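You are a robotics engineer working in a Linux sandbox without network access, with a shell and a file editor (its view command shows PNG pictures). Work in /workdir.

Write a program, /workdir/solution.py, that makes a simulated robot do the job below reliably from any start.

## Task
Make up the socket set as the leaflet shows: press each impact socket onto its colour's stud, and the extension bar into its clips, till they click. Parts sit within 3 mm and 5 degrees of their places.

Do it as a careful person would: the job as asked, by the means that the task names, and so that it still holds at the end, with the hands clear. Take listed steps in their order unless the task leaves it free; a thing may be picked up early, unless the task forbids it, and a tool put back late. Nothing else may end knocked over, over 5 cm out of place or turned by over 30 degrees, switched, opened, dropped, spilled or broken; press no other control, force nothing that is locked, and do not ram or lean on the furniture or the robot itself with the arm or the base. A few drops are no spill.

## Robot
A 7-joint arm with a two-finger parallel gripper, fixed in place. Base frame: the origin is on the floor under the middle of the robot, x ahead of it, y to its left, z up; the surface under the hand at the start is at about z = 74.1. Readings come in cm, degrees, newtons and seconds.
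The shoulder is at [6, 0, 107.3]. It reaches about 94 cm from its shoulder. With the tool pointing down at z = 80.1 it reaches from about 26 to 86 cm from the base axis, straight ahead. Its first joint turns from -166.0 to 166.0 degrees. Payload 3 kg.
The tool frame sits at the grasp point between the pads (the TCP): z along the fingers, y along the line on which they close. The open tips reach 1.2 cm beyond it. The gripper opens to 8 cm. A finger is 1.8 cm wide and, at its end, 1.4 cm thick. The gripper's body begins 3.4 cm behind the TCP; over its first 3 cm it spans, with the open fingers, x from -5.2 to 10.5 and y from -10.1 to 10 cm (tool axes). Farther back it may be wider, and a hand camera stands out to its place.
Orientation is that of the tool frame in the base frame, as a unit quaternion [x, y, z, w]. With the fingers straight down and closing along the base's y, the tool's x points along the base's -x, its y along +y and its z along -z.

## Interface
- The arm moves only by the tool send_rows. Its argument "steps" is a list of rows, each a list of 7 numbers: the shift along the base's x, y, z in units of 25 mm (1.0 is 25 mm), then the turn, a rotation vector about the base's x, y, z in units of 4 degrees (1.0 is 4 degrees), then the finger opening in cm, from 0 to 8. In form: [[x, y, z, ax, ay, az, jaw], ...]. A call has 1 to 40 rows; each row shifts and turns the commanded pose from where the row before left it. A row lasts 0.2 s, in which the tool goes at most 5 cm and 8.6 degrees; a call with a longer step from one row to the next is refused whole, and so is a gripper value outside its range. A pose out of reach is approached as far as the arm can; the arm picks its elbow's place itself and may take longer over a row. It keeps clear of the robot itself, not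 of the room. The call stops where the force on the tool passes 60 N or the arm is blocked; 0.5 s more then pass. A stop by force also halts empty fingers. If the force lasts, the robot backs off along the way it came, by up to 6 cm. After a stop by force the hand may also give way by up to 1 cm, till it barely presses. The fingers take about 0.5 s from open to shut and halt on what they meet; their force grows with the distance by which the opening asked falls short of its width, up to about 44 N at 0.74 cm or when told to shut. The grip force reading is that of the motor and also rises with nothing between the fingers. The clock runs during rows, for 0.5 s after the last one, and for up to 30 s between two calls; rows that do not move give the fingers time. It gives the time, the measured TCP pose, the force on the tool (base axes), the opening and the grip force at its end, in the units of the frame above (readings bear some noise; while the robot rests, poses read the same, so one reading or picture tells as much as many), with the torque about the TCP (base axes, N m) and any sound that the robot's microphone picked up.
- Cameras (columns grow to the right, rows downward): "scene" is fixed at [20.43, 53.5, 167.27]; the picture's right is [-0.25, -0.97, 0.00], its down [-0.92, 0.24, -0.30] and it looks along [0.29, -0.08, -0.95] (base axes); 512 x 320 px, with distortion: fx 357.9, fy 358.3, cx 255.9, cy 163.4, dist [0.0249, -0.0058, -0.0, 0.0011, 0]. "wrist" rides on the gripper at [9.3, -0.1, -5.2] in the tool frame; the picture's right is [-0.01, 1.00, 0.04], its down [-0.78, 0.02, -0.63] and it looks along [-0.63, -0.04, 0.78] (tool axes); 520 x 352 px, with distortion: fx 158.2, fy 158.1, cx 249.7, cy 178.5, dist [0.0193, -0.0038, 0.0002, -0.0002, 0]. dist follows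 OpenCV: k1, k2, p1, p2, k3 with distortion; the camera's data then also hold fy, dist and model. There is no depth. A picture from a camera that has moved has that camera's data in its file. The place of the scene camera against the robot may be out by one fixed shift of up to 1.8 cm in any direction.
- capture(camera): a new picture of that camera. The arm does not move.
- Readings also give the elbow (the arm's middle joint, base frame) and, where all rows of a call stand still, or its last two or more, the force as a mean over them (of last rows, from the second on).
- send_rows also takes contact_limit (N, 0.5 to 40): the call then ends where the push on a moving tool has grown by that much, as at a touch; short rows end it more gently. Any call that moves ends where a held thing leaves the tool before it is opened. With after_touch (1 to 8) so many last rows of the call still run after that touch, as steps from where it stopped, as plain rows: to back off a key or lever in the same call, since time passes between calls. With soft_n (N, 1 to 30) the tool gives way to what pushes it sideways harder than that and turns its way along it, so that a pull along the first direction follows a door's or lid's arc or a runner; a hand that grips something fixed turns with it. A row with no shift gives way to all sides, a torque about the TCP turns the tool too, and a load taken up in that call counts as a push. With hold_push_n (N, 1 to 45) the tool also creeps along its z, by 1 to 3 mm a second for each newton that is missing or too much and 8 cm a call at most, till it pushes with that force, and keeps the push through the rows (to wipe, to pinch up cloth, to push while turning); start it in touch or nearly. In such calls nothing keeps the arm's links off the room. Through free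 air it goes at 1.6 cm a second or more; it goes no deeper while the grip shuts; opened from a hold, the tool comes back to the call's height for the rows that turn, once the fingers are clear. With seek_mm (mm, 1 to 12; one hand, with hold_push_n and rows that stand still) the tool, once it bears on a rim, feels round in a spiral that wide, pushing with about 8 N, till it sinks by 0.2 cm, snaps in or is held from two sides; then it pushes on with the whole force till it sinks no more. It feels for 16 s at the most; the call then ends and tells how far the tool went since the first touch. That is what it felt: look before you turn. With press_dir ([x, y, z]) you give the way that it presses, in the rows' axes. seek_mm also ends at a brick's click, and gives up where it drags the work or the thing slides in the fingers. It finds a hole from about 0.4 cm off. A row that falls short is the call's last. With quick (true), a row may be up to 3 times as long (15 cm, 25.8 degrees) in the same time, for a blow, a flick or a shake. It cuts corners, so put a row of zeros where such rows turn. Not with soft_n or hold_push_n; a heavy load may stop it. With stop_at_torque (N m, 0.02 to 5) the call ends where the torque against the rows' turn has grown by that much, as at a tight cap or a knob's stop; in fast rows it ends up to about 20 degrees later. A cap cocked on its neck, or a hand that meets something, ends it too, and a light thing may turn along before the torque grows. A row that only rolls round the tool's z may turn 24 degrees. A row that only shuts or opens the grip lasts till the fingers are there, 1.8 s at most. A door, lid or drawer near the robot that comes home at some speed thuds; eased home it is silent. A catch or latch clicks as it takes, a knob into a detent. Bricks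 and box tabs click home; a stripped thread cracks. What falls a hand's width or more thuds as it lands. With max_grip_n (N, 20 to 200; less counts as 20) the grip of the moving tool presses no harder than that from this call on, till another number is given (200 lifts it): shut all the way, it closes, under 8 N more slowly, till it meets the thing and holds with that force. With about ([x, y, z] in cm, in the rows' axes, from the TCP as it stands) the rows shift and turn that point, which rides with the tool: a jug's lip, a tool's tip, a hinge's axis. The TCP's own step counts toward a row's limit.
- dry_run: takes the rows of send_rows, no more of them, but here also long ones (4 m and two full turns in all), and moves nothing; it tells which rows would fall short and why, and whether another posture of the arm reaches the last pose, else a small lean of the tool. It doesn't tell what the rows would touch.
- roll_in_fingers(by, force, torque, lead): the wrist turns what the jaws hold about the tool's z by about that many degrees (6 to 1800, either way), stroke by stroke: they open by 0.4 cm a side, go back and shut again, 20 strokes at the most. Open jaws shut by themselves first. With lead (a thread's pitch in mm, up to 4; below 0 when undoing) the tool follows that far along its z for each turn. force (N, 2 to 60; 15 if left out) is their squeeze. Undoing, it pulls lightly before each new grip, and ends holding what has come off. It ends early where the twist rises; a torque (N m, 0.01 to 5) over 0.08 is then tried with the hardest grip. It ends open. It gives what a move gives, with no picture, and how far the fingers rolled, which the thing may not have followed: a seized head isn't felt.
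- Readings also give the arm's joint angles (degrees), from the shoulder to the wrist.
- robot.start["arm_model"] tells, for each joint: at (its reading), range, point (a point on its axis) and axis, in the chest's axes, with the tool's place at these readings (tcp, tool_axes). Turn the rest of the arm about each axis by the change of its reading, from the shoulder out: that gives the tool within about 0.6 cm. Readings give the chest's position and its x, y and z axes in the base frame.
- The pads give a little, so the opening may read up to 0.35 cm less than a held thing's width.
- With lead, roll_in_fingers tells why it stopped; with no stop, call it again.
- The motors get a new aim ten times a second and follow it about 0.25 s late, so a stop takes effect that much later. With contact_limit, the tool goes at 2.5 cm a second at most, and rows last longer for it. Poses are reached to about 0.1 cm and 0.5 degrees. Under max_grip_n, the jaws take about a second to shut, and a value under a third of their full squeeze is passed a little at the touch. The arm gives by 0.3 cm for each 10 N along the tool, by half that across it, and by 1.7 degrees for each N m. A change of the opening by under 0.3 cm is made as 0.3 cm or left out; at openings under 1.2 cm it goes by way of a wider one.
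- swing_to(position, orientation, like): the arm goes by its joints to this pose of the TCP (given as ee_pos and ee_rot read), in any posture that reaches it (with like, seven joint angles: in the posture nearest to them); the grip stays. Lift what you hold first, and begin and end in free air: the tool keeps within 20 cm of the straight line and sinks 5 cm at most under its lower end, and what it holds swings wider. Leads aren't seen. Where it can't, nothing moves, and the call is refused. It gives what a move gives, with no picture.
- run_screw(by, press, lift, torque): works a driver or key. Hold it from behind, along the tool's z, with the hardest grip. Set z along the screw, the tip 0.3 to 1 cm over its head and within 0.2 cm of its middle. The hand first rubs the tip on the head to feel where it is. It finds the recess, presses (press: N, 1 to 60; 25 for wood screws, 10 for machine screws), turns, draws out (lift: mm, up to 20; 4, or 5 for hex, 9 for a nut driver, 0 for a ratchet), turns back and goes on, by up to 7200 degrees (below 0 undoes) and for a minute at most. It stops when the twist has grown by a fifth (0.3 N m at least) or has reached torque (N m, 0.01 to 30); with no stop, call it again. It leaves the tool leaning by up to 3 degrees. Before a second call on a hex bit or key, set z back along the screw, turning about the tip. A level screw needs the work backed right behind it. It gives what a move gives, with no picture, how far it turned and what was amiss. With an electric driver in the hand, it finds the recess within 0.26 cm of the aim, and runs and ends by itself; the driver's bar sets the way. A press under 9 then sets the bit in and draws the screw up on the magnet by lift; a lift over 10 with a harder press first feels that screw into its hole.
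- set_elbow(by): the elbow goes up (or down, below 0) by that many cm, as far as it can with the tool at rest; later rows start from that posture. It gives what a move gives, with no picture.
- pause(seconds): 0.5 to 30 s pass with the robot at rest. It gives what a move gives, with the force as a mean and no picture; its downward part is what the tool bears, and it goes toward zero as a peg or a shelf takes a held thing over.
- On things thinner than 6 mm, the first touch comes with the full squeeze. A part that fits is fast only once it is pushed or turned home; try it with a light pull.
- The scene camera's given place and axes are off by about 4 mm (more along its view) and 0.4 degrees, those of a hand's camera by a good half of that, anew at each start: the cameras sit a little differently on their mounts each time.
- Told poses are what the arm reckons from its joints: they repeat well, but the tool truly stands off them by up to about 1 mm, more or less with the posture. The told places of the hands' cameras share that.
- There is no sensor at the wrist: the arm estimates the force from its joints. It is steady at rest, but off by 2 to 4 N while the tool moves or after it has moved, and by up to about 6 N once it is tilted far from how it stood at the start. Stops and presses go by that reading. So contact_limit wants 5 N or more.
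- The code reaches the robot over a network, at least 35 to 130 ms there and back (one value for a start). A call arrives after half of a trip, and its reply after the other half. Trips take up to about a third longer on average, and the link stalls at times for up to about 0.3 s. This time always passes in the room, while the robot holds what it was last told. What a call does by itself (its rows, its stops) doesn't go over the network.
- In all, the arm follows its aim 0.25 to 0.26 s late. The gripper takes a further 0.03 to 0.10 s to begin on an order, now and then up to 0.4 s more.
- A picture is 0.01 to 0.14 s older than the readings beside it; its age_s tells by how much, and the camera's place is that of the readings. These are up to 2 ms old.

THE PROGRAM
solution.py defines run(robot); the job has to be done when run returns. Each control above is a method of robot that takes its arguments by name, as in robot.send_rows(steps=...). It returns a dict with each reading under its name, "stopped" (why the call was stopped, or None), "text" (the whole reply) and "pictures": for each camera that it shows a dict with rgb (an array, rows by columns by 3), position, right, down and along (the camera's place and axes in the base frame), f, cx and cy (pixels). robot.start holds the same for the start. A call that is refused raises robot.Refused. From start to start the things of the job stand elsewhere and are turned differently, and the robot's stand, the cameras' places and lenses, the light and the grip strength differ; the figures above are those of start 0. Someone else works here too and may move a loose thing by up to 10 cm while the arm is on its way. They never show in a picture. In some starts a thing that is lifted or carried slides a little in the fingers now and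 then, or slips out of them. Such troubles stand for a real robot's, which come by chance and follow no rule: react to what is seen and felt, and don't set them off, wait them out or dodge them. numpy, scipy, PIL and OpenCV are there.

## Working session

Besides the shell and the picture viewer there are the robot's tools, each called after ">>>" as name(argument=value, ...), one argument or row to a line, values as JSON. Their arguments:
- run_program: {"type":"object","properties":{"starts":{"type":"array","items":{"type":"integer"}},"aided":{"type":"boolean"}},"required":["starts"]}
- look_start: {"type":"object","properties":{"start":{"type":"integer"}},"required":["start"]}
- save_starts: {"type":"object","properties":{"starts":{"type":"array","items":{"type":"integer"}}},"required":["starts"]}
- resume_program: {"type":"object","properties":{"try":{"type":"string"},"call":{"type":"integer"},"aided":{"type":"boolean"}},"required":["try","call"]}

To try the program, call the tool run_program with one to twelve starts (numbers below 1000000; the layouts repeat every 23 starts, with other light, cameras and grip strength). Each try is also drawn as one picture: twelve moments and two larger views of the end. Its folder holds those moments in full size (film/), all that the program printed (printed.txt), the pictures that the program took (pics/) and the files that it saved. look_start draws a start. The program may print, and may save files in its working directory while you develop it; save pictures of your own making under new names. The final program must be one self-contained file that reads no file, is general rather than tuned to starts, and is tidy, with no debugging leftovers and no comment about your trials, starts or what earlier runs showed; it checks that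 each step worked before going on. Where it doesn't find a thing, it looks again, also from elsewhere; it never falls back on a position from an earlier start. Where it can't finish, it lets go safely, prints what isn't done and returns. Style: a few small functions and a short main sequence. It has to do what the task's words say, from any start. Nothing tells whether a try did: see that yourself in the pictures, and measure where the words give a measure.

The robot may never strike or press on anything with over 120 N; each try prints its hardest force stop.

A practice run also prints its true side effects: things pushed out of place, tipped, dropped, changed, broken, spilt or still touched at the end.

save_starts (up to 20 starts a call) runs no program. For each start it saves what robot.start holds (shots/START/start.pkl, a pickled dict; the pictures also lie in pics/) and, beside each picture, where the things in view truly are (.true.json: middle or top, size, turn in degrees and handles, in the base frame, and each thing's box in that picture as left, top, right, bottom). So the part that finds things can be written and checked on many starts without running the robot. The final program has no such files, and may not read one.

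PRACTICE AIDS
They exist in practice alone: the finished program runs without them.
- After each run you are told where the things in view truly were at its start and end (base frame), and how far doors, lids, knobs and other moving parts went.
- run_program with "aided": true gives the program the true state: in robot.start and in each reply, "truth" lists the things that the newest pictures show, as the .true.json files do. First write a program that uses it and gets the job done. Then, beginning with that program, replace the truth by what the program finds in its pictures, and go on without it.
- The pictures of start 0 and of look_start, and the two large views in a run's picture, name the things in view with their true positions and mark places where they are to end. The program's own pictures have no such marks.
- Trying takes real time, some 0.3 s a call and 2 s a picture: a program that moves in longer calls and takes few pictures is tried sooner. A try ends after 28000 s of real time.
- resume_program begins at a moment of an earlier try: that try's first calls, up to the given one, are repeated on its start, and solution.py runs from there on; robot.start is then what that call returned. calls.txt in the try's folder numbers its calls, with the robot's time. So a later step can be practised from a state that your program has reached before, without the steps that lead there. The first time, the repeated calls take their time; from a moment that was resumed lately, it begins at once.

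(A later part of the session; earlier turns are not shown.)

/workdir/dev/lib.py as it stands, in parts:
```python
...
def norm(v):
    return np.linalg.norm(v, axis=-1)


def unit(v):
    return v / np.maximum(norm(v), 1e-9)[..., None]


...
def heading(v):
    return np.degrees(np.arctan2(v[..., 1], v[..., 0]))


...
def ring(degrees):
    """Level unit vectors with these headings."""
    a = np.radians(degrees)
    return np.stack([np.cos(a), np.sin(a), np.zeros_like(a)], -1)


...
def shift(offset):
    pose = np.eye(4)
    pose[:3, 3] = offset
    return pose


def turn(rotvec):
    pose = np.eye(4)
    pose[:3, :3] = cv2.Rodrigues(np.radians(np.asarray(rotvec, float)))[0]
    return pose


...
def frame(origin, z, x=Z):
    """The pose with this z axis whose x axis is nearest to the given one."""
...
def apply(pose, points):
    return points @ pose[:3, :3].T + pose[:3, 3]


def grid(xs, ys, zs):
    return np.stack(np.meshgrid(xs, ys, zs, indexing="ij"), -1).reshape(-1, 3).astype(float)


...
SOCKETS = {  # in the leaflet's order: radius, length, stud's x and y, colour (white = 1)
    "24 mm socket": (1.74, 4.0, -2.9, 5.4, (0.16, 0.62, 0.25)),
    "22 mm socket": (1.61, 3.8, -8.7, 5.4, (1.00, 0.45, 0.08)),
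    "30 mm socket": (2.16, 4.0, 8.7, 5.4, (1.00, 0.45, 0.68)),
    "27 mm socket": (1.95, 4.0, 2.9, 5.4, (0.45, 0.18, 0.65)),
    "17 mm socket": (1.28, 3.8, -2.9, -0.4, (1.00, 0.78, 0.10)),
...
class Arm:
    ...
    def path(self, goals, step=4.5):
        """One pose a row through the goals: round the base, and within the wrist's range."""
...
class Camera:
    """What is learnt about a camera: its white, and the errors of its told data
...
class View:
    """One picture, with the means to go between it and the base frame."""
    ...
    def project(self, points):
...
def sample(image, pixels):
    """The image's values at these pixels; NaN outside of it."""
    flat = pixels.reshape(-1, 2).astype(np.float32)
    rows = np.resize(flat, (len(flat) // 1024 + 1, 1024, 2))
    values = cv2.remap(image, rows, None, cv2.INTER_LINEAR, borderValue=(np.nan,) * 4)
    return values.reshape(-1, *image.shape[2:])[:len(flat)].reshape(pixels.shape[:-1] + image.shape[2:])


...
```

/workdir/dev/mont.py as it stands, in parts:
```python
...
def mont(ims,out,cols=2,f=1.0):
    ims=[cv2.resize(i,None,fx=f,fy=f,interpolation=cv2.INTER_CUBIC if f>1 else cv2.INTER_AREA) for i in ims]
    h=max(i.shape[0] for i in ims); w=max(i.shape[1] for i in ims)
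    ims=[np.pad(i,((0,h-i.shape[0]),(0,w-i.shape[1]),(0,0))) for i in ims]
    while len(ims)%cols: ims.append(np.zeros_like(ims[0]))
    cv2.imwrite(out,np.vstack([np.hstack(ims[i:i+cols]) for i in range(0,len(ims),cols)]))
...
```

```bash
cd /workdir && cat dev/collect.py dev/t_holder.py dev/t_meas.py dev/build.sh dev/mont.py dev/fake.py
```

```text
import pickle, time
TN={'fifteen':15,'seventeen':17,'nineteen':19,'twenty-one':21,'twenty-two':22,'twenty-four':24,'twenty-seven':27,'thirty':30}
def tname(t):
    return 'extension bar' if 'extension' in t['name'] else '%d mm socket'%TN[t['name'].split('-milli')[0]] if 'impact' in t['name'] else t['name']
def tpose(t):
    c=np.array(t['centre'],float); y=float(t['yaw'])
    if 'extension' in t['name']: return frame(c,ring(y))
    return frame(c,ring(y-90)) if t['tilt']>60 else frame(c,Z,ring(y))
class J: pass
def run(robot):
    job=J(); arm=job.arm=Arm(robot); job.load=None; D=[]; T={}; log=open('log.txt','w')
    cam=Camera(); job.lens=apply(inv(arm.pose),robot.start['pictures']['wrist']['position']); job.body=body_points(job.lens)
    T.update({tname(t):t for t in robot.start['truth']})
    h=T['socket holder']; S=h['size'][0]/23.67
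    b=job.bench=Bench(shift([*h['centre'][:2],h['foot_top_z'][0]+1.45*S])@turn(h['yaw']*Z),S)
    def snap(tag):
        r=robot.capture(camera='wrist'); T.update({tname(t):t for t in r['truth']})
        D.append(dict(tag=tag,pic=r['pictures']['wrist'],tool=arm.pose,gap=arm.gap,truth=r['truth'],all=dict(T)))
        for p in b.parts:
            if p.name in T: p.pose=tpose(T[p.name])
        for t in r['truth']:
            if t['name']=='leaflet' and not any(norm(q[:2,3]-t['centre'][:2])<15 for q,_ in b.barriers):
                n=ring(t['yaw']+90.); b.barriers.append((frame(np.r_[t['centre'][:2],b.table]-n*t['size'][1]/2,Z,n),t['size'][0]/2))
            if 'board' in t['name']:
                l=apply(inv(shift(t['centre'])@turn(t['yaw']*Z)),b.cells)
                b.board_distance=np.minimum(b.board_distance,solid_gap(abs(l[...,0])-t['size'][0]/2,abs(l[...,1])-t['size'][1]/2)).astype(np.float32)
    def travel(goal):
        ok=arm.follow(plan_route(job,goal)); p=arm.posture(goal)
        print('go',ok,arm.polar(goal).round(0),'slack %.1f roll %.0f twist %.0f'%(p.slack,p.roll,p.twist),arm.joints.round(0),(arm.pose-goal)[:3,3].round(2),turn_of(arm.pose@inv(goal)).round(1),file=log,flush=True)
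        return ok
    a0=heading(b.holder[:3,3]-arm.shoulder)
    sg=1 if arm.polar(arm.pose)[0]<a0 else -1
    for da,r,z,t in ((-36,52,104,10),(-12,56,104,10),(12,56,104,10),(36,52,104,10),(25,36,98,25),(-25,36,98,25)):
        travel(arm.from_polar(a0+sg*da,r,z,0,t,0)); snap('survey')
    print('barriers',len(b.barriers),file=log)
    for spin,slant in ((-90,30),(0,5),(0,50),(90,10),(170,25)):
        travel(plan_view(job,b.holder[:3,3],17,spins=[spin],slant=slant)); snap('holder')
    b.bare=(b.board_distance>0)&(b.cells@ring(a0)>25)
    for p in b.parts:
        arm.jaw=8.; travel(plan_view(job,p.pose[:3,3])); snap('look '+p.name)
        t0=time.process_time(); job.spot=b.free_spot(p,arm.shoulder); g=plan_grasp(job,p)
        if g is None: print('NO GRASP',p.name,file=log); print('NO GRASP',p.name); continue
        pl=plan_place(job,p,inv(g.pose)@p.pose,g.pose,ALL_PLACES)
        print('PLAN',p.name,'%.1f %.1f'%(g.cost,pl[0]),pl[2].__name__,(inv(g.pose)@p.pose)[:3,2].round(2),'t %.1f'%(time.process_time()-t0),file=log)
        arm.jaw=float(g.jaw); old=p.pose; travel(g.pose@shift(-STANDOFF*Z)); snap('pre '+p.name)
        if norm((old-p.pose)[:3,3])>0.2 or 5<T[p.name]['tilt']<60 and p.is_socket: continue
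        if not p.is_socket and T[p.name]['tilt']!=10: continue
        ok=arm.move(g.pose,0.4,contact_limit=8); print('  approach',ok,(arm.pose-g.pose)[:3,3].round(2),'slack %.2f'%arm.posture(g.pose).slack,file=log)
        if ok:
            arm.set_jaw(0); print('  gap %.2f of %.2f'%(arm.gap,g.width),file=log); arm.move(shift(3*Z)@g.pose); snap('hand '+p.name)
            arm.move(shift(0.03*Z)@g.pose,0.6); arm.set_jaw(g.jaw)
        arm.move(g.pose@shift(-STANDOFF*Z))
    pickle.dump(D,open('data.pkl','wb'))
import sys; sys.path.insert(0,'/workdir/dev')
from cam import *
from scipy.spatial.transform import Rotation
from scipy.optimize import least_squares
from scipy import ndimage
from numpy.linalg import inv
exec(open('/workdir/src/10_geometry.py').read())
np.set_printoptions(precision=3,suppress=True,linewidth=150)
class V:
    def __init__(s,p):
        s.p=p; s.told=shift(p['position']); s.told[:3,:3]=Rotation.from_matrix(np.column_stack([p['right'],p['down'],p['along']])).as_matrix(); s.pose=s.told; s.rgb=p['rgb'].astype(np.float32)
    def pp(s):
        return dict(s.p,position=s.pose[:3,3],right=s.pose[:3,0],down=s.pose[:3,1],along=s.pose[:3,2])
    def project(s,X): return proj(s.pp(),X)
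    def at(s,uv):
        uv=uv.astype(np.float32); return cv2.remap(s.rgb,uv[...,0],uv[...,1],cv2.INTER_LINEAR,borderValue=(np.nan,)*3)
def edges(v,P,Tn,reach):
    uv=v.project(P); t=unit(v.project(P+0.01*Tn)-uv); n=t[:,::-1]*[1,-1]
    st=np.arange(-reach-2,reach+2.01,0.5)
    pr=sum(v.at((uv+k*t)[:,None]+st[:,None]*n[:,None]) for k in (-1,0,1))/3
    g=norm(ndimage.gaussian_filter1d(pr,1.6,axis=1,order=1))
    ok=np.isfinite(g).all(1); g=np.nan_to_num(g)
    pk=(g[:,1:-1]>=g[:,:-2])&(g[:,1:-1]>g[:,2:])
    i=np.argmax(pk*g[:,1:-1]*np.exp(-0.5*(st[1:-1]/reach)**2),1)+1; r=np.arange(len(i))
    a,b,c=g[r,i-1],g[r,i],g[r,i+1]
    off=st[i]+0.5*0.5*(a-c)/np.minimum(a-2*b+c,-1e-6)
    ok&=(abs(off)<reach)&(b>1)
    return uv+off[:,None]*n,n,ok
if __name__=='__main__':
    D=pickle.load(open('/workdir/runs/005_start28/data.pkl','rb'))
    vs=[V(d[1]) for d in D[:11]]
    S=25.4/23.6
    C=np.array([[(i%4-1.5)*5.9,-0.4 if i<4 else 5.5,0] for i in range(8)]); Rr=np.array([1.6,1.62,1.75,1.87,1.95,2.08,2.28,2.5])
    a=np.arange(0,360,7.5)
    def model(x):
        H=shift(x[:3])@turn(Z*x[3]); c=C.copy(); c[4:,1]+=x[11]
        return apply(H,(x[4]*(c[:,None]+x[12:20,None,None]*ring(a))).reshape(-1,3)), np.tile(ring(a+90+x[3]),(8,1))
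    def setc(x,intr):
        for v,d in zip(vs,D):
            v.pose=v.told@shift(x[5:8])@turn(x[8:11]); v.p=dict(d[1])
            if intr: v.p['f']*=1+x[20]; v.p['fy']*=1+x[21]; v.p['cx']+=x[22]; v.p['cy']+=x[23]; v.p['dist']=v.p['dist']+[x[24],0,0,0,0]
    for intr in (1,0):
        x=np.r_[54,16.5,74.9,-4,S,np.zeros(7),Rr,np.zeros(5)]
        for reach in (8,5,3,2,2):
            setc(x,intr); P,Tn=model(x); E=[edges(v,P,Tn,reach) for v in vs]
            def res(x,split=False):
                setc(x,intr); P,_=model(x)
                r=[np.sum((v.project(P[ok])-e[ok])*n[ok],1) for v,(e,n,ok) in zip(vs,E)]
                return r if split else np.concatenate(r)
            x=least_squares(res,x,loss='cauchy',f_scale=reach/6).x
        print(x[:5],'mount',x[5:11],'row',x[11],'\n',x[12:20],x[20:]); print([round(np.median(abs(r)),2) for r in res(x,True)])
    pickle.dump(x,open('/workdir/dev/x28.pkl','wb'))
from t_holder import *
D=pickle.load(open('/workdir/runs/005_start28/data.pkl','rb'))
S=1.0732
def mk(d):
    v=V(d[1]); v.pose=v.told@shift([0.004,0.046,0.296])@turn([-0.03,-0.08,0.139]); v.p=dict(d[1]); v.p['cx']-=1.132; v.p['cy']-=0.542; return v
def outline(T,eye,r0,r1,L,b0,b1,sel=None):
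    e=apply(inv(T),eye)/S; az=heading(e); P=[];Tn=[]
    front=np.linspace(-60,60,13)
    for z,r,back in ((0,r0,e[2]<0),(L,r1,e[2]>L),(b0,r1,0),(b1,r1,0)):
        a=az+front*(1.4 if back else 1)+180*back; P.append(r*ring(a)+z*Z); Tn.append(ring(a+90))
    for zs,r in ((np.linspace(0.1,1.2,6),r0),(np.linspace(2.1,3.7,8),r1)):
        for sg in (-1,1):
            a=az+sg*np.degrees(np.arccos(min(1,r/norm(e[:2])))); P.append(r*ring(a+0*zs)+zs[:,None]*Z); Tn.append(0*P[-1]+Z)
    return apply(T,np.vstack(P)*S),np.vstack(Tn)@T[:3,:3].T
ims=[]
for name,r0,r1,L in (('fifteen',1.25,1.25,3.8),('twenty-one',1.5,1.54,3.8),('twenty-two',1.55,1.62,3.8),('thirty',1.95,2.17,4.0)):
    ds=[d for d in D if d[0]==name+'_side']; vs=[mk(d) for d in ds]
    t=[t for t in ds[-1][4] if t['name'].startswith(name+'-m')][0]
    ax=ring(t['yaw']-90.) if t['tilt'] else Z
    T0=frame(np.array(t['centre'])-ax*L*S/2,ax,Z if t['tilt'] else ring(t['yaw']*1.))
    x=np.r_[np.zeros(5),r0,r1,L,L-1.9,L-0.6]
    f=lambda x,v:outline(T0@shift(x[:3])@turn([*x[3:5],0]),v.pose[:3,3],*x[5:])
    for reach in (6,4,3,2,2):
        E=[edges(v,*f(x,v),reach) for v in vs]
        res=lambda x:np.concatenate([np.sum((v.project(f(x,v)[0][ok])-e[ok])*n[ok],1) for v,(e,n,ok) in zip(vs,E)])
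        x=least_squares(res,x,loss='cauchy',f_scale=reach/6).x
    print(name,x,np.median(abs(res(x))))
    T=T0@shift(x[:3])@turn([*x[3:5],0])
    a,z=np.meshgrid(np.arange(-180,180,0.5),np.arange(4.0,0,-0.025)); r=np.where(z<1.6,x[5],x[6])
    P=apply(T,S*(r[...,None]*ring(a)+z[...,None]*Z)); N=ring(a)@T[:3,:3].T
    w=[np.maximum(np.sum(unit(v.pose[:3,3]-P)*N,-1),1e-3)[...,None]**6 for v in vs]
    im=sum(np.nan_to_num(v.at(v.project(P)))*k for v,k in zip(vs,w))/sum(w)
    ims.append((255*(im[...,::-1]/255)**0.6).astype(np.uint8))
mont(ims,'/workdir/v/a.png',2)
def ruled(im,res,w,h):
    for k in range(-int(w/2),int(w/2)+1):
        c=int(round((k+w/2)/res)); im[::6,min(c,im.shape[1]-1)]=(0,0,255) if k==0 else (0,255,255)
    for k in range(-int(h/2),int(h/2)+1):
        c=int(round((k+h/2)/res)); im[min(c,im.shape[0]-1),::6]=(0,0,255) if k==0 else (0,255,255)
    return im
H=shift([54.018,16.47,75.16])@turn(Z*-4.47)
b=[mk(d) for d in D if d[0]=='bar']
i1=ruled(rect(b[0].pp(),[59.9,-4.4,76.3],S*ring(-100.),S*ring(-10.),15,4,0.02,0.6),0.02,15,4)
v=mk(D[10]); print(apply(inv(H),v.pose[:3,3])/S)
i2=ruled(rect(v.pp(),apply(H,S*np.array([-3,-5.8,1])),S*H[:3,1],S*Z,5,4,0.02,0.4),0.02,5,4)
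i3=ruled(rect(mk(D[9]).pp(),apply(H,S*np.array([0,-5.8,0])),S*H[:3,0],S*H[:3,1],9,4,0.02,0.4),0.02,9,4)
i4=ruled(rect(v.pp(),apply(H,S*np.array([2.9-.63,-.4,1])),S*H[:3,1],S*Z,4,4,0.02,0.5),0.02,4,4)
# leaflet top view, by homography on plate corners
l=[d for d in D if d[0]=='leaf'][1][1]; im=cv2.resize(l['rgb'][::-1,::-1,::-1],None,fx=1.8,fy=1.8,interpolation=cv2.INTER_CUBIC)
src=(np.array([[1330,1622],[1461,1629],[1456,1674],[1326,1666]])*1872/1860-[936,2*667]).astype(np.float32)
dst=(np.array([[-8.7,-5.4],[8.7,-5.4],[8.7,.4],[-8.7,.4]])*28+[360,250]).astype(np.float32)
i5=ruled(cv2.warpPerspective(im,cv2.getPerspectiveTransform(src,dst),(720,500),flags=cv2.INTER_CUBIC),1/28,720/28,500/28)
pad=lambda i,w:np.pad(i,((0,0),(0,w-i.shape[1]),(0,0)))
left=np.vstack([i1,pad(np.hstack([i2,i3]),750),pad(i4,750)])
cv2.imwrite('/workdir/v/a.png',np.vstack([pad(cv2.imread('/workdir/v/a.png'),1470),np.hstack([left,np.pad(i5,((0,100),(0,0),(0,0)))])]))
#!/bin/bash
# usage: build.sh [hook files...]  -> solution.py (and dev/lib.py without hooks)
cd /workdir
python3 - "$@" <<'PY'
import glob,sys
s='\n\n\n'.join(open(f).read().strip('\n') for f in sorted(glob.glob('src/*.py')))+'\n'
open('dev/lib.py','w').write(s)
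open('solution.py','w').write(s+''.join(open(f).read() for f in sys.argv[1:]))
PY
python3 -c "import ast;ast.parse(open('solution.py').read())"
import sys,cv2,numpy as np
def mont(ims,out,cols=2,f=1.0):
    ims=[cv2.resize(i,None,fx=f,fy=f,interpolation=cv2.INTER_CUBIC if f>1 else cv2.INTER_AREA) for i in ims]
    h=max(i.shape[0] for i in ims); w=max(i.shape[1] for i in ims)
    ims=[np.pad(i,((0,h-i.shape[0]),(0,w-i.shape[1]),(0,0))) for i in ims]
    while len(ims)%cols: ims.append(np.zeros_like(ims[0]))
    cv2.imwrite(out,np.vstack([np.hstack(ims[i:i+cols]) for i in range(0,len(ims),cols)]))
if __name__=='__main__':
    mont([cv2.imread(p) for p in sys.argv[4:]],sys.argv[1],int(sys.argv[2]),float(sys.argv[3]))
# kinematics-free stand-in, to catch exceptions before a real run
import sys,pickle,json,numpy as np,os
sys.path.insert(0,'/workdir'); import solution as s
class R:
    def __init__(o,n):
        o.start=pickle.load(open(f'/workdir/shots/{n}/start.pkl','rb')); o.start['truth']=json.load(open(f'/workdir/shots/{n}/pics/000_scene.true.json'))['things']; o.r=dict(o.start)
    def capture(o,camera): return o.r
    def send_rows(o,steps,**k):
        for r in steps:
            r=np.array(r); assert s.norm(r[:3])*2.5<5 and s.norm(r[3:6])*4<8.6,r
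            o.r['ee_pos']=o.r['ee_pos']+r[:3]*2.5; o.r['ee_rot']=(s.Rotation.from_rotvec(r[3:6]*4,degrees=True)*s.Rotation.from_quat(o.r['ee_rot'])).as_quat()
        return o.r
os.chdir('/tmp'); s.run(R(int(sys.argv[1])))
```

```bash
cd /workdir && cat > dev/ds.py <<'EOF'
import sys,pickle,glob,json,time
sys.path.insert(0,'/workdir/dev')
from lib import *
from mont import mont
np.set_printoptions(precision=2,suppress=True,linewidth=170)
TN={'fifteen':15,'seventeen':17,'nineteen':19,'twenty-one':21,'twenty-two':22,'twenty-four':24,'twenty-seven':27,'thirty':30}
def tname(t):
    return 'extension bar' if 'extension' in t['name'] else '%d mm socket'%TN[t['name'].split('-milli')[0]] if 'impact' in t['name'] else t['name']
def tpose(t):
    c=np.array(t['centre'],float); y=float(t['yaw'])
    if 'extension' in t['name']: return frame(c,ring(y))
    return frame(c,ring(y-90)) if t['tilt']>60 else frame(c,Z,ring(y))
def hpose(h):
    S=h['size'][0]/23.67
    return shift([*h['centre'][:2],h['foot_top_z'][0]+1.45*S])@turn(h['yaw']*Z),S
def load(n):
    return pickle.load(open(glob.glob(f'/workdir/runs/01[123]_start{n}/data.pkl')[0],'rb'))
def shot(n):
    s=pickle.load(open(f'/workdir/shots/{n}/start.pkl','rb')); s['truth']=json.load(open(f'/workdir/shots/{n}/pics/000_scene.true.json'))['things']; return s
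def bgr(p): return np.ascontiguousarray(p['rgb'][...,::-1])
EOF
python3 - <<'EOF'
import sys; sys.path.insert(0,'/workdir/dev')
from ds import *
D=load(8)
print([d['tag'] for d in D])
mont([bgr(shot(8)['pictures']['scene'])]+[bgr(d['pic']) for d in D[:11]],'/workdir/v/a.png',3,1.1)
for k,t in D[-1]['all'].items(): print(k,{a:b for a,b in t.items() if a not in('name','box')})
EOF
```

```text
['survey', 'survey', 'survey', 'survey', 'survey', 'survey', 'holder', 'holder', 'holder', 'holder', 'holder', 'look 24 mm socket', 'pre 24 mm socket', 'hand 24 mm socket', 'look 22 mm socket', 'pre 22 mm socket', 'hand 22 mm socket', 'look 30 mm socket', 'pre 30 mm socket', 'hand 30 mm socket', 'look 27 mm socket', 'pre 27 mm socket', 'hand 27 mm socket', 'look 17 mm socket', 'look 15 mm socket', 'pre 15 mm socket', 'hand 15 mm socket', 'look 21 mm socket', 'pre 21 mm socket', 'hand 21 mm socket', 'look 19 mm socket', 'pre 19 mm socket', 'hand 19 mm socket', 'look extension bar', 'pre extension bar', 'hand extension bar']
socket holder {'centre': [62.8, -0.9, 75.0], 'size': [23.5, 16.7, 3.6], 'yaw': -178.0, 'tilt': 0, 'foot_top_z': [73.2, 76.8]}
15 mm socket {'centre': [58.5, 12.9, 75.3], 'size': [2.5, 2.5, 3.8], 'yaw': -23.0, 'tilt': 90, 'foot_top_z': [74.0, 76.6]}
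17 mm socket {'centre': [82.4, 14.1, 74.4], 'size': [2.5, 2.5, 3.8], 'yaw': -4.0, 'tilt': 90, 'foot_top_z': [72.7, 76.2]}
19 mm socket {'centre': [69.5, -13.6, 74.6], 'size': [2.8, 2.8, 3.8], 'yaw': -61.0, 'tilt': 90, 'foot_top_z': [73.2, 76.0]}
21 mm socket {'centre': [78.5, 28.0, 74.7], 'size': [3.1, 3.0, 3.8], 'yaw': -160.0, 'tilt': 90, 'foot_top_z': [73.2, 76.2]}
22 mm socket {'centre': [70.0, -21.5, 76.0], 'size': [3.2, 3.2, 3.8], 'yaw': 123.0, 'tilt': 0, 'foot_top_z': [74.1, 77.9]}
24 mm socket {'centre': [58.5, -14.4, 75.2], 'size': [3.5, 3.4, 4.0], 'yaw': 145.0, 'tilt': 0, 'foot_top_z': [73.2, 77.2]}
27 mm socket {'centre': [78.6, -3.2, 75.2], 'size': [3.9, 3.8, 4.0], 'yaw': -122.0, 'tilt': 0, 'foot_top_z': [73.2, 77.2]}
30 mm socket {'centre': [47.5, 20.4, 76.1], 'size': [4.3, 4.2, 4.0], 'yaw': 5.0, 'tilt': 0, 'foot_top_z': [74.1, 78.1]}
extension bar {'centre': [67.2, 19.1, 78.7], 'size': [14.0, 2.4, 2.4], 'yaw': 95.0, 'tilt': 9, 'foot_top_z': [77.3, 80.1]}
socket set parts board {'centre': [59.0, 18.3, 74.3], 'size': [16.9, 27.9, 2.3], 'yaw': 95.0, 'tilt': 0, 'foot_top_z': [73.2, 75.5]}
pump crank {'centre': [50.0, 47.1, 77.2], 'size': [12.7, 2.9, 6.3], 'yaw': -84.0, 'tilt': 0, 'foot_top_z': [74.1, 80.4]}
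shaft cap {'centre': [58.9, 42.1, 74.8], 'size': [1.9, 1.9, 1.4], 'yaw': -84.0, 'tilt': 0, 'foot_top_z': [74.1, 75.5]}
priming stopper {'centre': [57.3, 47.6, 75.3], 'size': [1.6, 1.6, 1.8], 'yaw': -84.0, 'tilt': 0, 'foot_top_z': [74.4, 76.2]}
wing nut {'centre': [70.2, 48.6, 75.1], 'size': [3.6, 1.6, 2.0], 'yaw': -64.0, 'tilt': 0, 'foot_top_z': [74.1, 76.1]}
leaflet {'centre': [95.1, 0.2, 86.6], 'size': [42.3, 19.4, 26.7], 'yaw': -84.0, 'tilt': 0, 'foot_top_z': [73.2, 99.9]}
```

View /workdir/v/a.png

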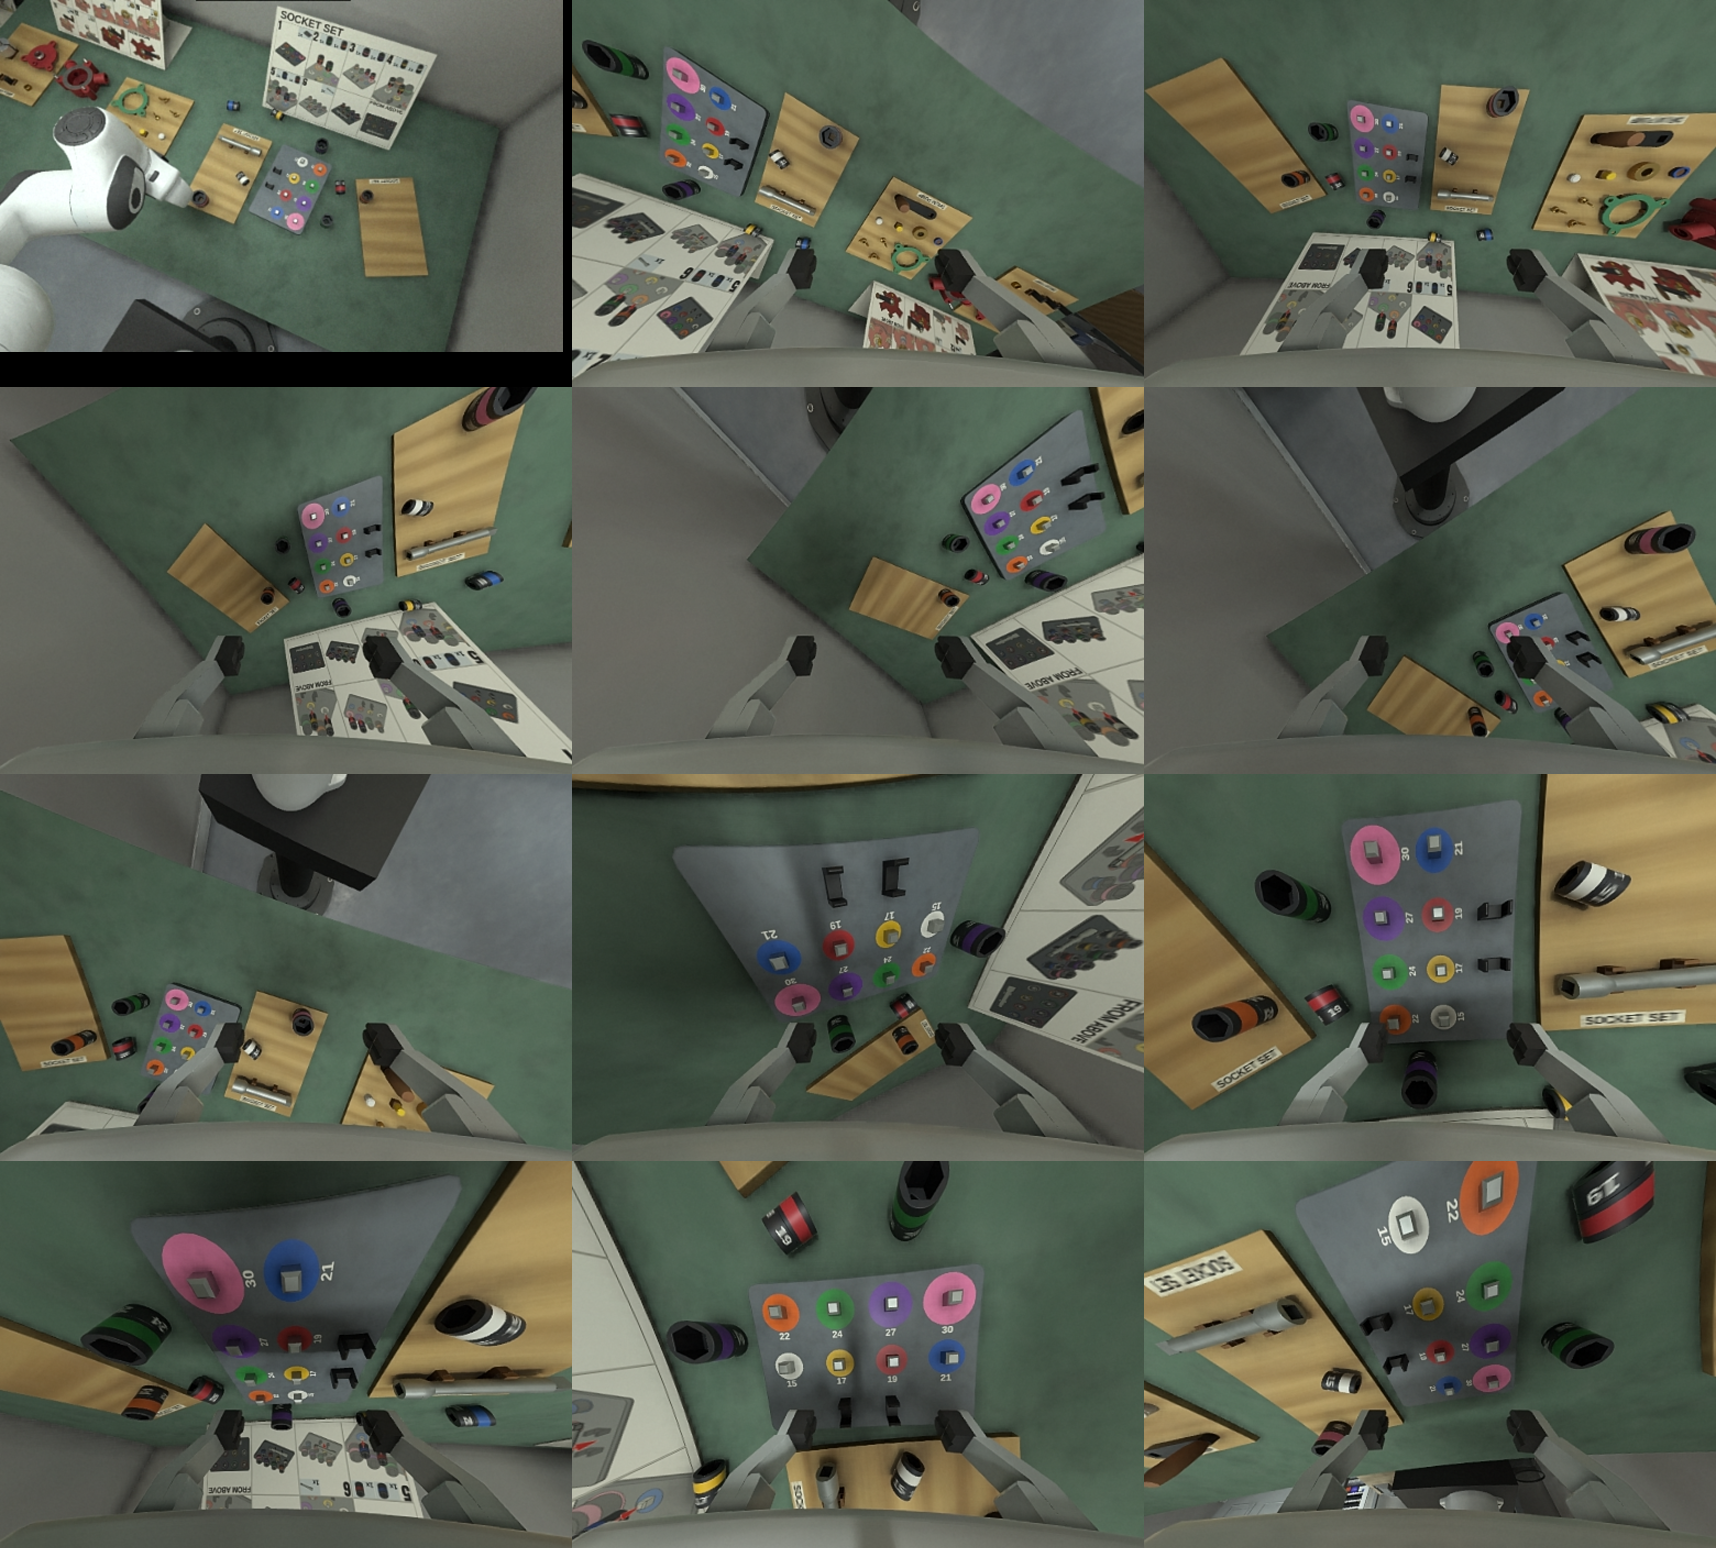

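```bash
cd /workdir && python3 - <<'EOF'
import sys; sys.path.insert(0,'/workdir/dev')
from ds import *
ims=[]
for n in range(23):
    im=bgr(shot(n)['pictures']['scene']); cv2.putText(im,str(n),(5,30),0,1,(0,0,255),2); ims.append(im)
mont(ims,'/workdir/v/a.png',4,0.92)
EOF
grep -h "NO GRASP\|approach False\|go False" runs/01[123]_*/log.txt | sort | uniq -c | head -30
```

```text
      1   approach False [-1.76 -0.19  3.46] slack 9.20
      2 NO GRASP 15 mm socket
      2 NO GRASP 17 mm socket
      1 NO GRASP 19 mm socket
      7 NO GRASP extension bar
```

View /workdir/v/a.png

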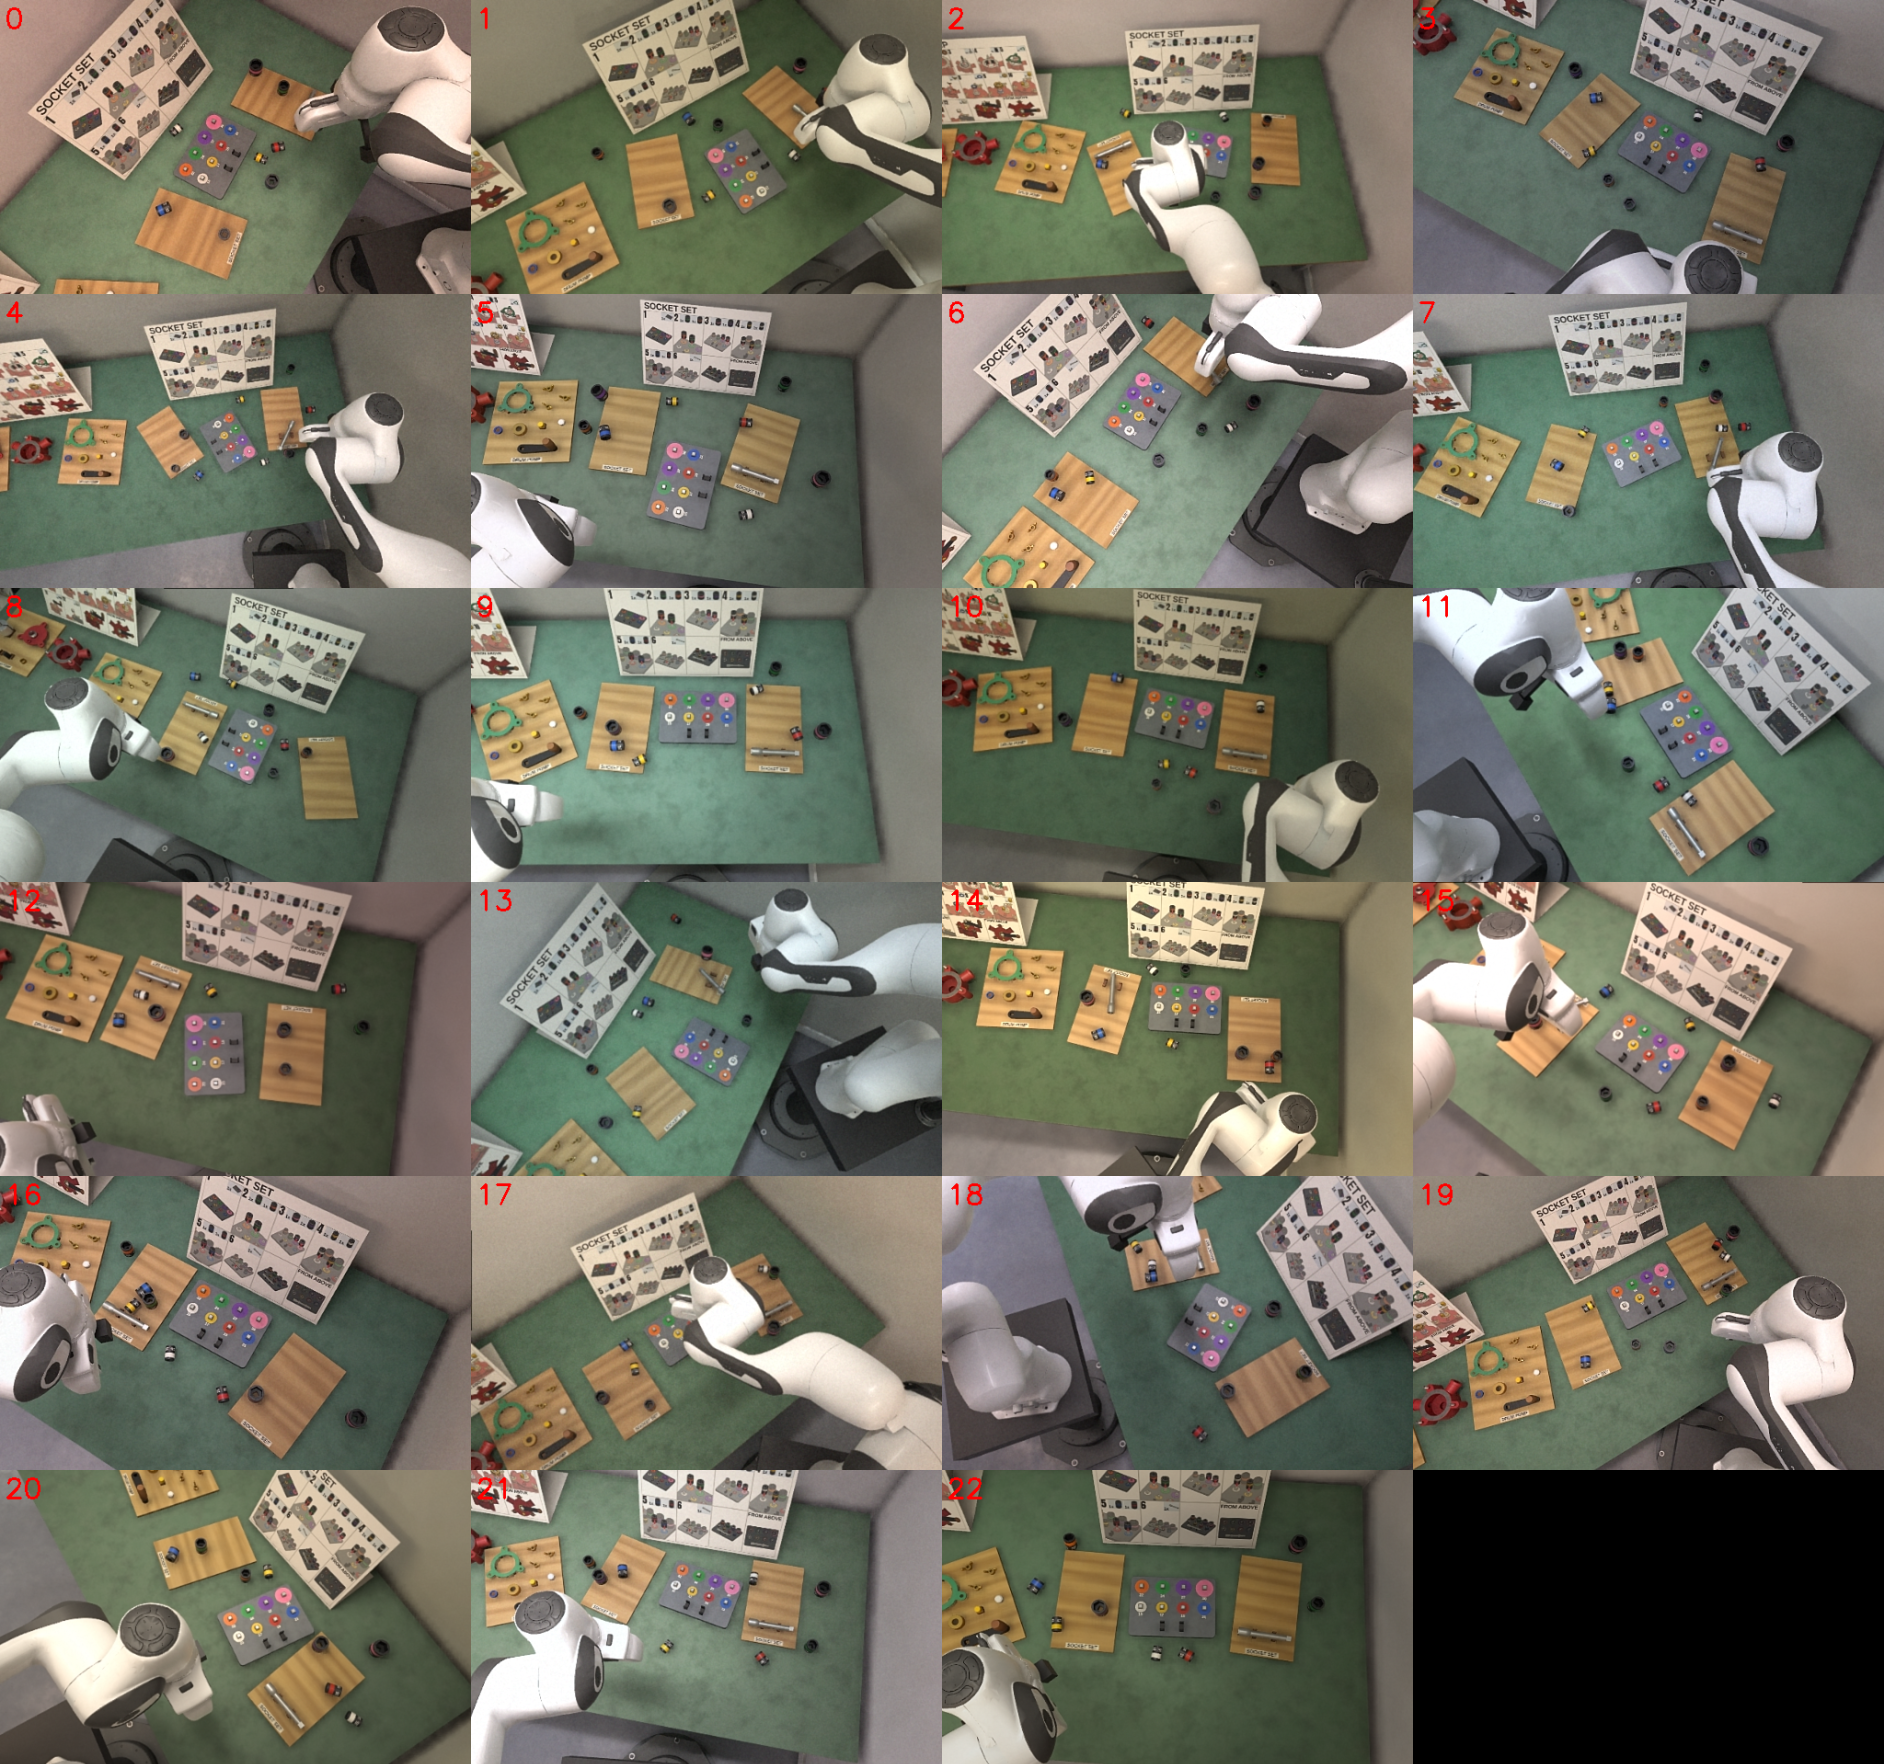

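```bash
cd /workdir && python3 - <<'EOF'
import sys; sys.path.insert(0,'/workdir/dev')
from ds import *
import warnings; warnings.simplefilter('ignore')
rows=[];A=[];B=[]
for n in range(23):
    D=load(n); line=[]
    for d in (D[1],dict(pic=shot(n)['pictures']['scene'],all=D[0]['all'])):
        H,S=hpose(d['all']['socket holder']); v=View(d['pic'],Camera())
        cols=[np.nanmedian(sample(v.rgb,v.project(apply(H,S*(np.array([x,y,0])+(r+0.3+0.9)/2*ring(np.arange(0,360,15)))))),0) for r,l,x,y,c in SOCKETS.values()]
        cols.append(np.nanmedian(sample(v.rgb,v.project(apply(H,S*grid([-5.8,0,5.8],[-3,0,2.5],[0])))),0))
        line+=cols+[np.zeros(3)]
        A.append(cols)
    bands=[]
    for name,(r,l,x,y,c) in SOCKETS.items():
        d=[d for d in D if d['tag']=='look '+name][0]; v=View(d['pic'],Camera()); T=tpose(d['all'][name]); e=apply(inv(T),v.eye)
        bands.append(np.nanmedian(sample(v.rgb,v.project(apply(T,S*(0.18*l*Z+r*ring(heading(e)+np.arange(-45,46,10)))))),0))
    B.append(bands); rows.append(line+bands)
im=np.nan_to_num(np.array(rows)).astype(np.uint8)
cv2.imwrite('v/a.png',cv2.resize(im[...,::-1],None,fx=36,fy=26,interpolation=0))
A=np.array(A); B=np.array(B)
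print(np.median(A[::2]/A[::2,5:6],0)); print(np.median(A[::2],0)); print(np.nanmedian(B/A[::2,5:6],0)); print(A[::2,5].T)
EOF
```

```text
[[nan nan nan]
 [nan nan nan]
 [nan nan nan]
 [nan nan nan]
 [nan nan nan]
 [nan nan nan]
 [nan nan nan]
 [nan nan nan]
 [nan nan nan]]
[[ 63.77 117.16  70.59]
 [   nan    nan    nan]
 [197.81 110.81 131.73]
 [104.68  66.62 128.6 ]
 [169.35 138.1   68.38]
 [   nan    nan    nan]
 [ 62.55  82.64 131.49]
 [141.21  66.14  57.16]
 [ 93.91  95.    97.83]]
[[0.09 0.21 0.1 ]
 [0.47 0.21 0.08]
 [0.32 0.2  0.25]
 [0.22 0.14 0.23]
 [0.91 0.73 0.18]
 [0.83 0.8  0.77]
 [0.24 0.36 0.64]
 [0.62 0.2  0.17]]
[[177.01 129.24 120.12 173.62 198.54 195.89 204.   219.16 134.64 119.46 185.2  121.63 192.41    nan 167.35 156.08 225.68 168.55 163.3  140.51 205.76 156.31 173.95]
 [178.65 125.26 123.4  175.91 177.67 188.1  188.07 219.36 137.88 113.4  171.4  126.43 187.54    nan 143.64 146.86 215.69 165.37 147.76 134.09 198.48 145.36 167.8 ]
 [158.99 113.15 112.95 165.6  183.4  168.59 189.88 205.4  127.38 118.45 162.06 125.9  165.6     nan 133.84 139.55 204.97 158.82 131.87 123.9  189.88 130.87 142.44]]
```

View /workdir/v/a.png

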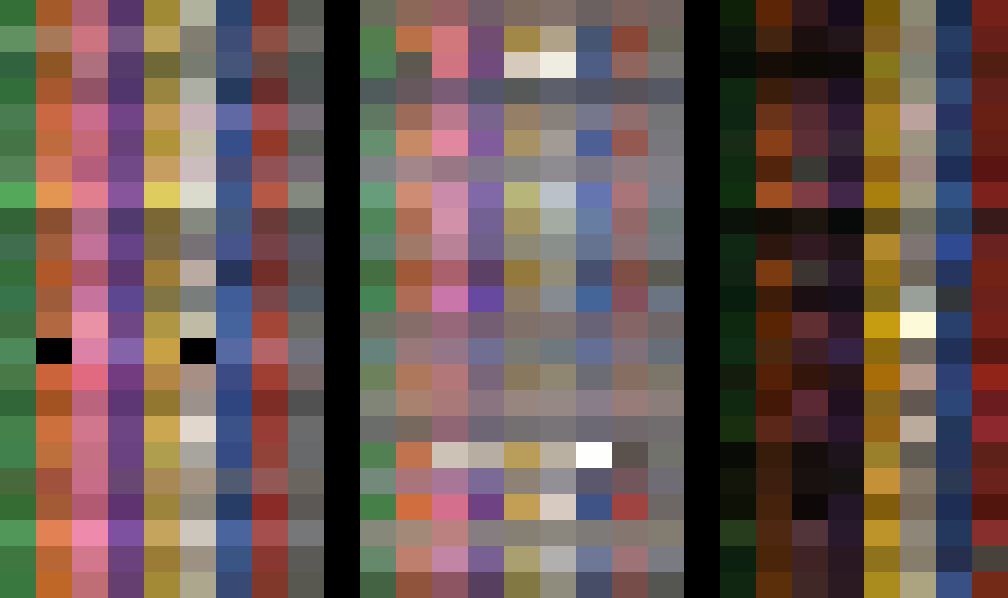

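```bash
cd /workdir && cat >> dev/ds.py <<'EOF'
def crop(v,im,c,half,size=150,aspect=1):
    uv=v.project(c); h=max(norm(v.project(c+half*unit(np.cross(c-v.eye,a)))-uv) for a in (X,Y,Z+.01)); f=size/2/h
    M=np.array([[f,0,size*aspect/2-f*uv[0]],[0,f,size/2-f*uv[1]]])
    return cv2.warpAffine(im,M,(int(size*aspect),size),flags=cv2.INTER_CUBIC),M
EOF
python3 - <<'EOF'
import sys; sys.path.insert(0,'/workdir/dev')
from ds import *
ims=[]
for n in (0,1,2,4,6,7,9,12,13,14,15,16):
    for d in load(n):
        if 'extension' in d['tag']:
            v=View(d['pic'],Camera()); t=d['all']['extension bar']; im,_=crop(v,bgr(d['pic']),np.array(t['centre']),7,300); cv2.putText(im,'%d %s %d'%(n,d['tag'][:4],t['tilt']),(3,15),0,.5,(0,0,255)); ims.append(im)
mont(ims,'v/a.png',6)
EOF
```

```text
(no output)
```

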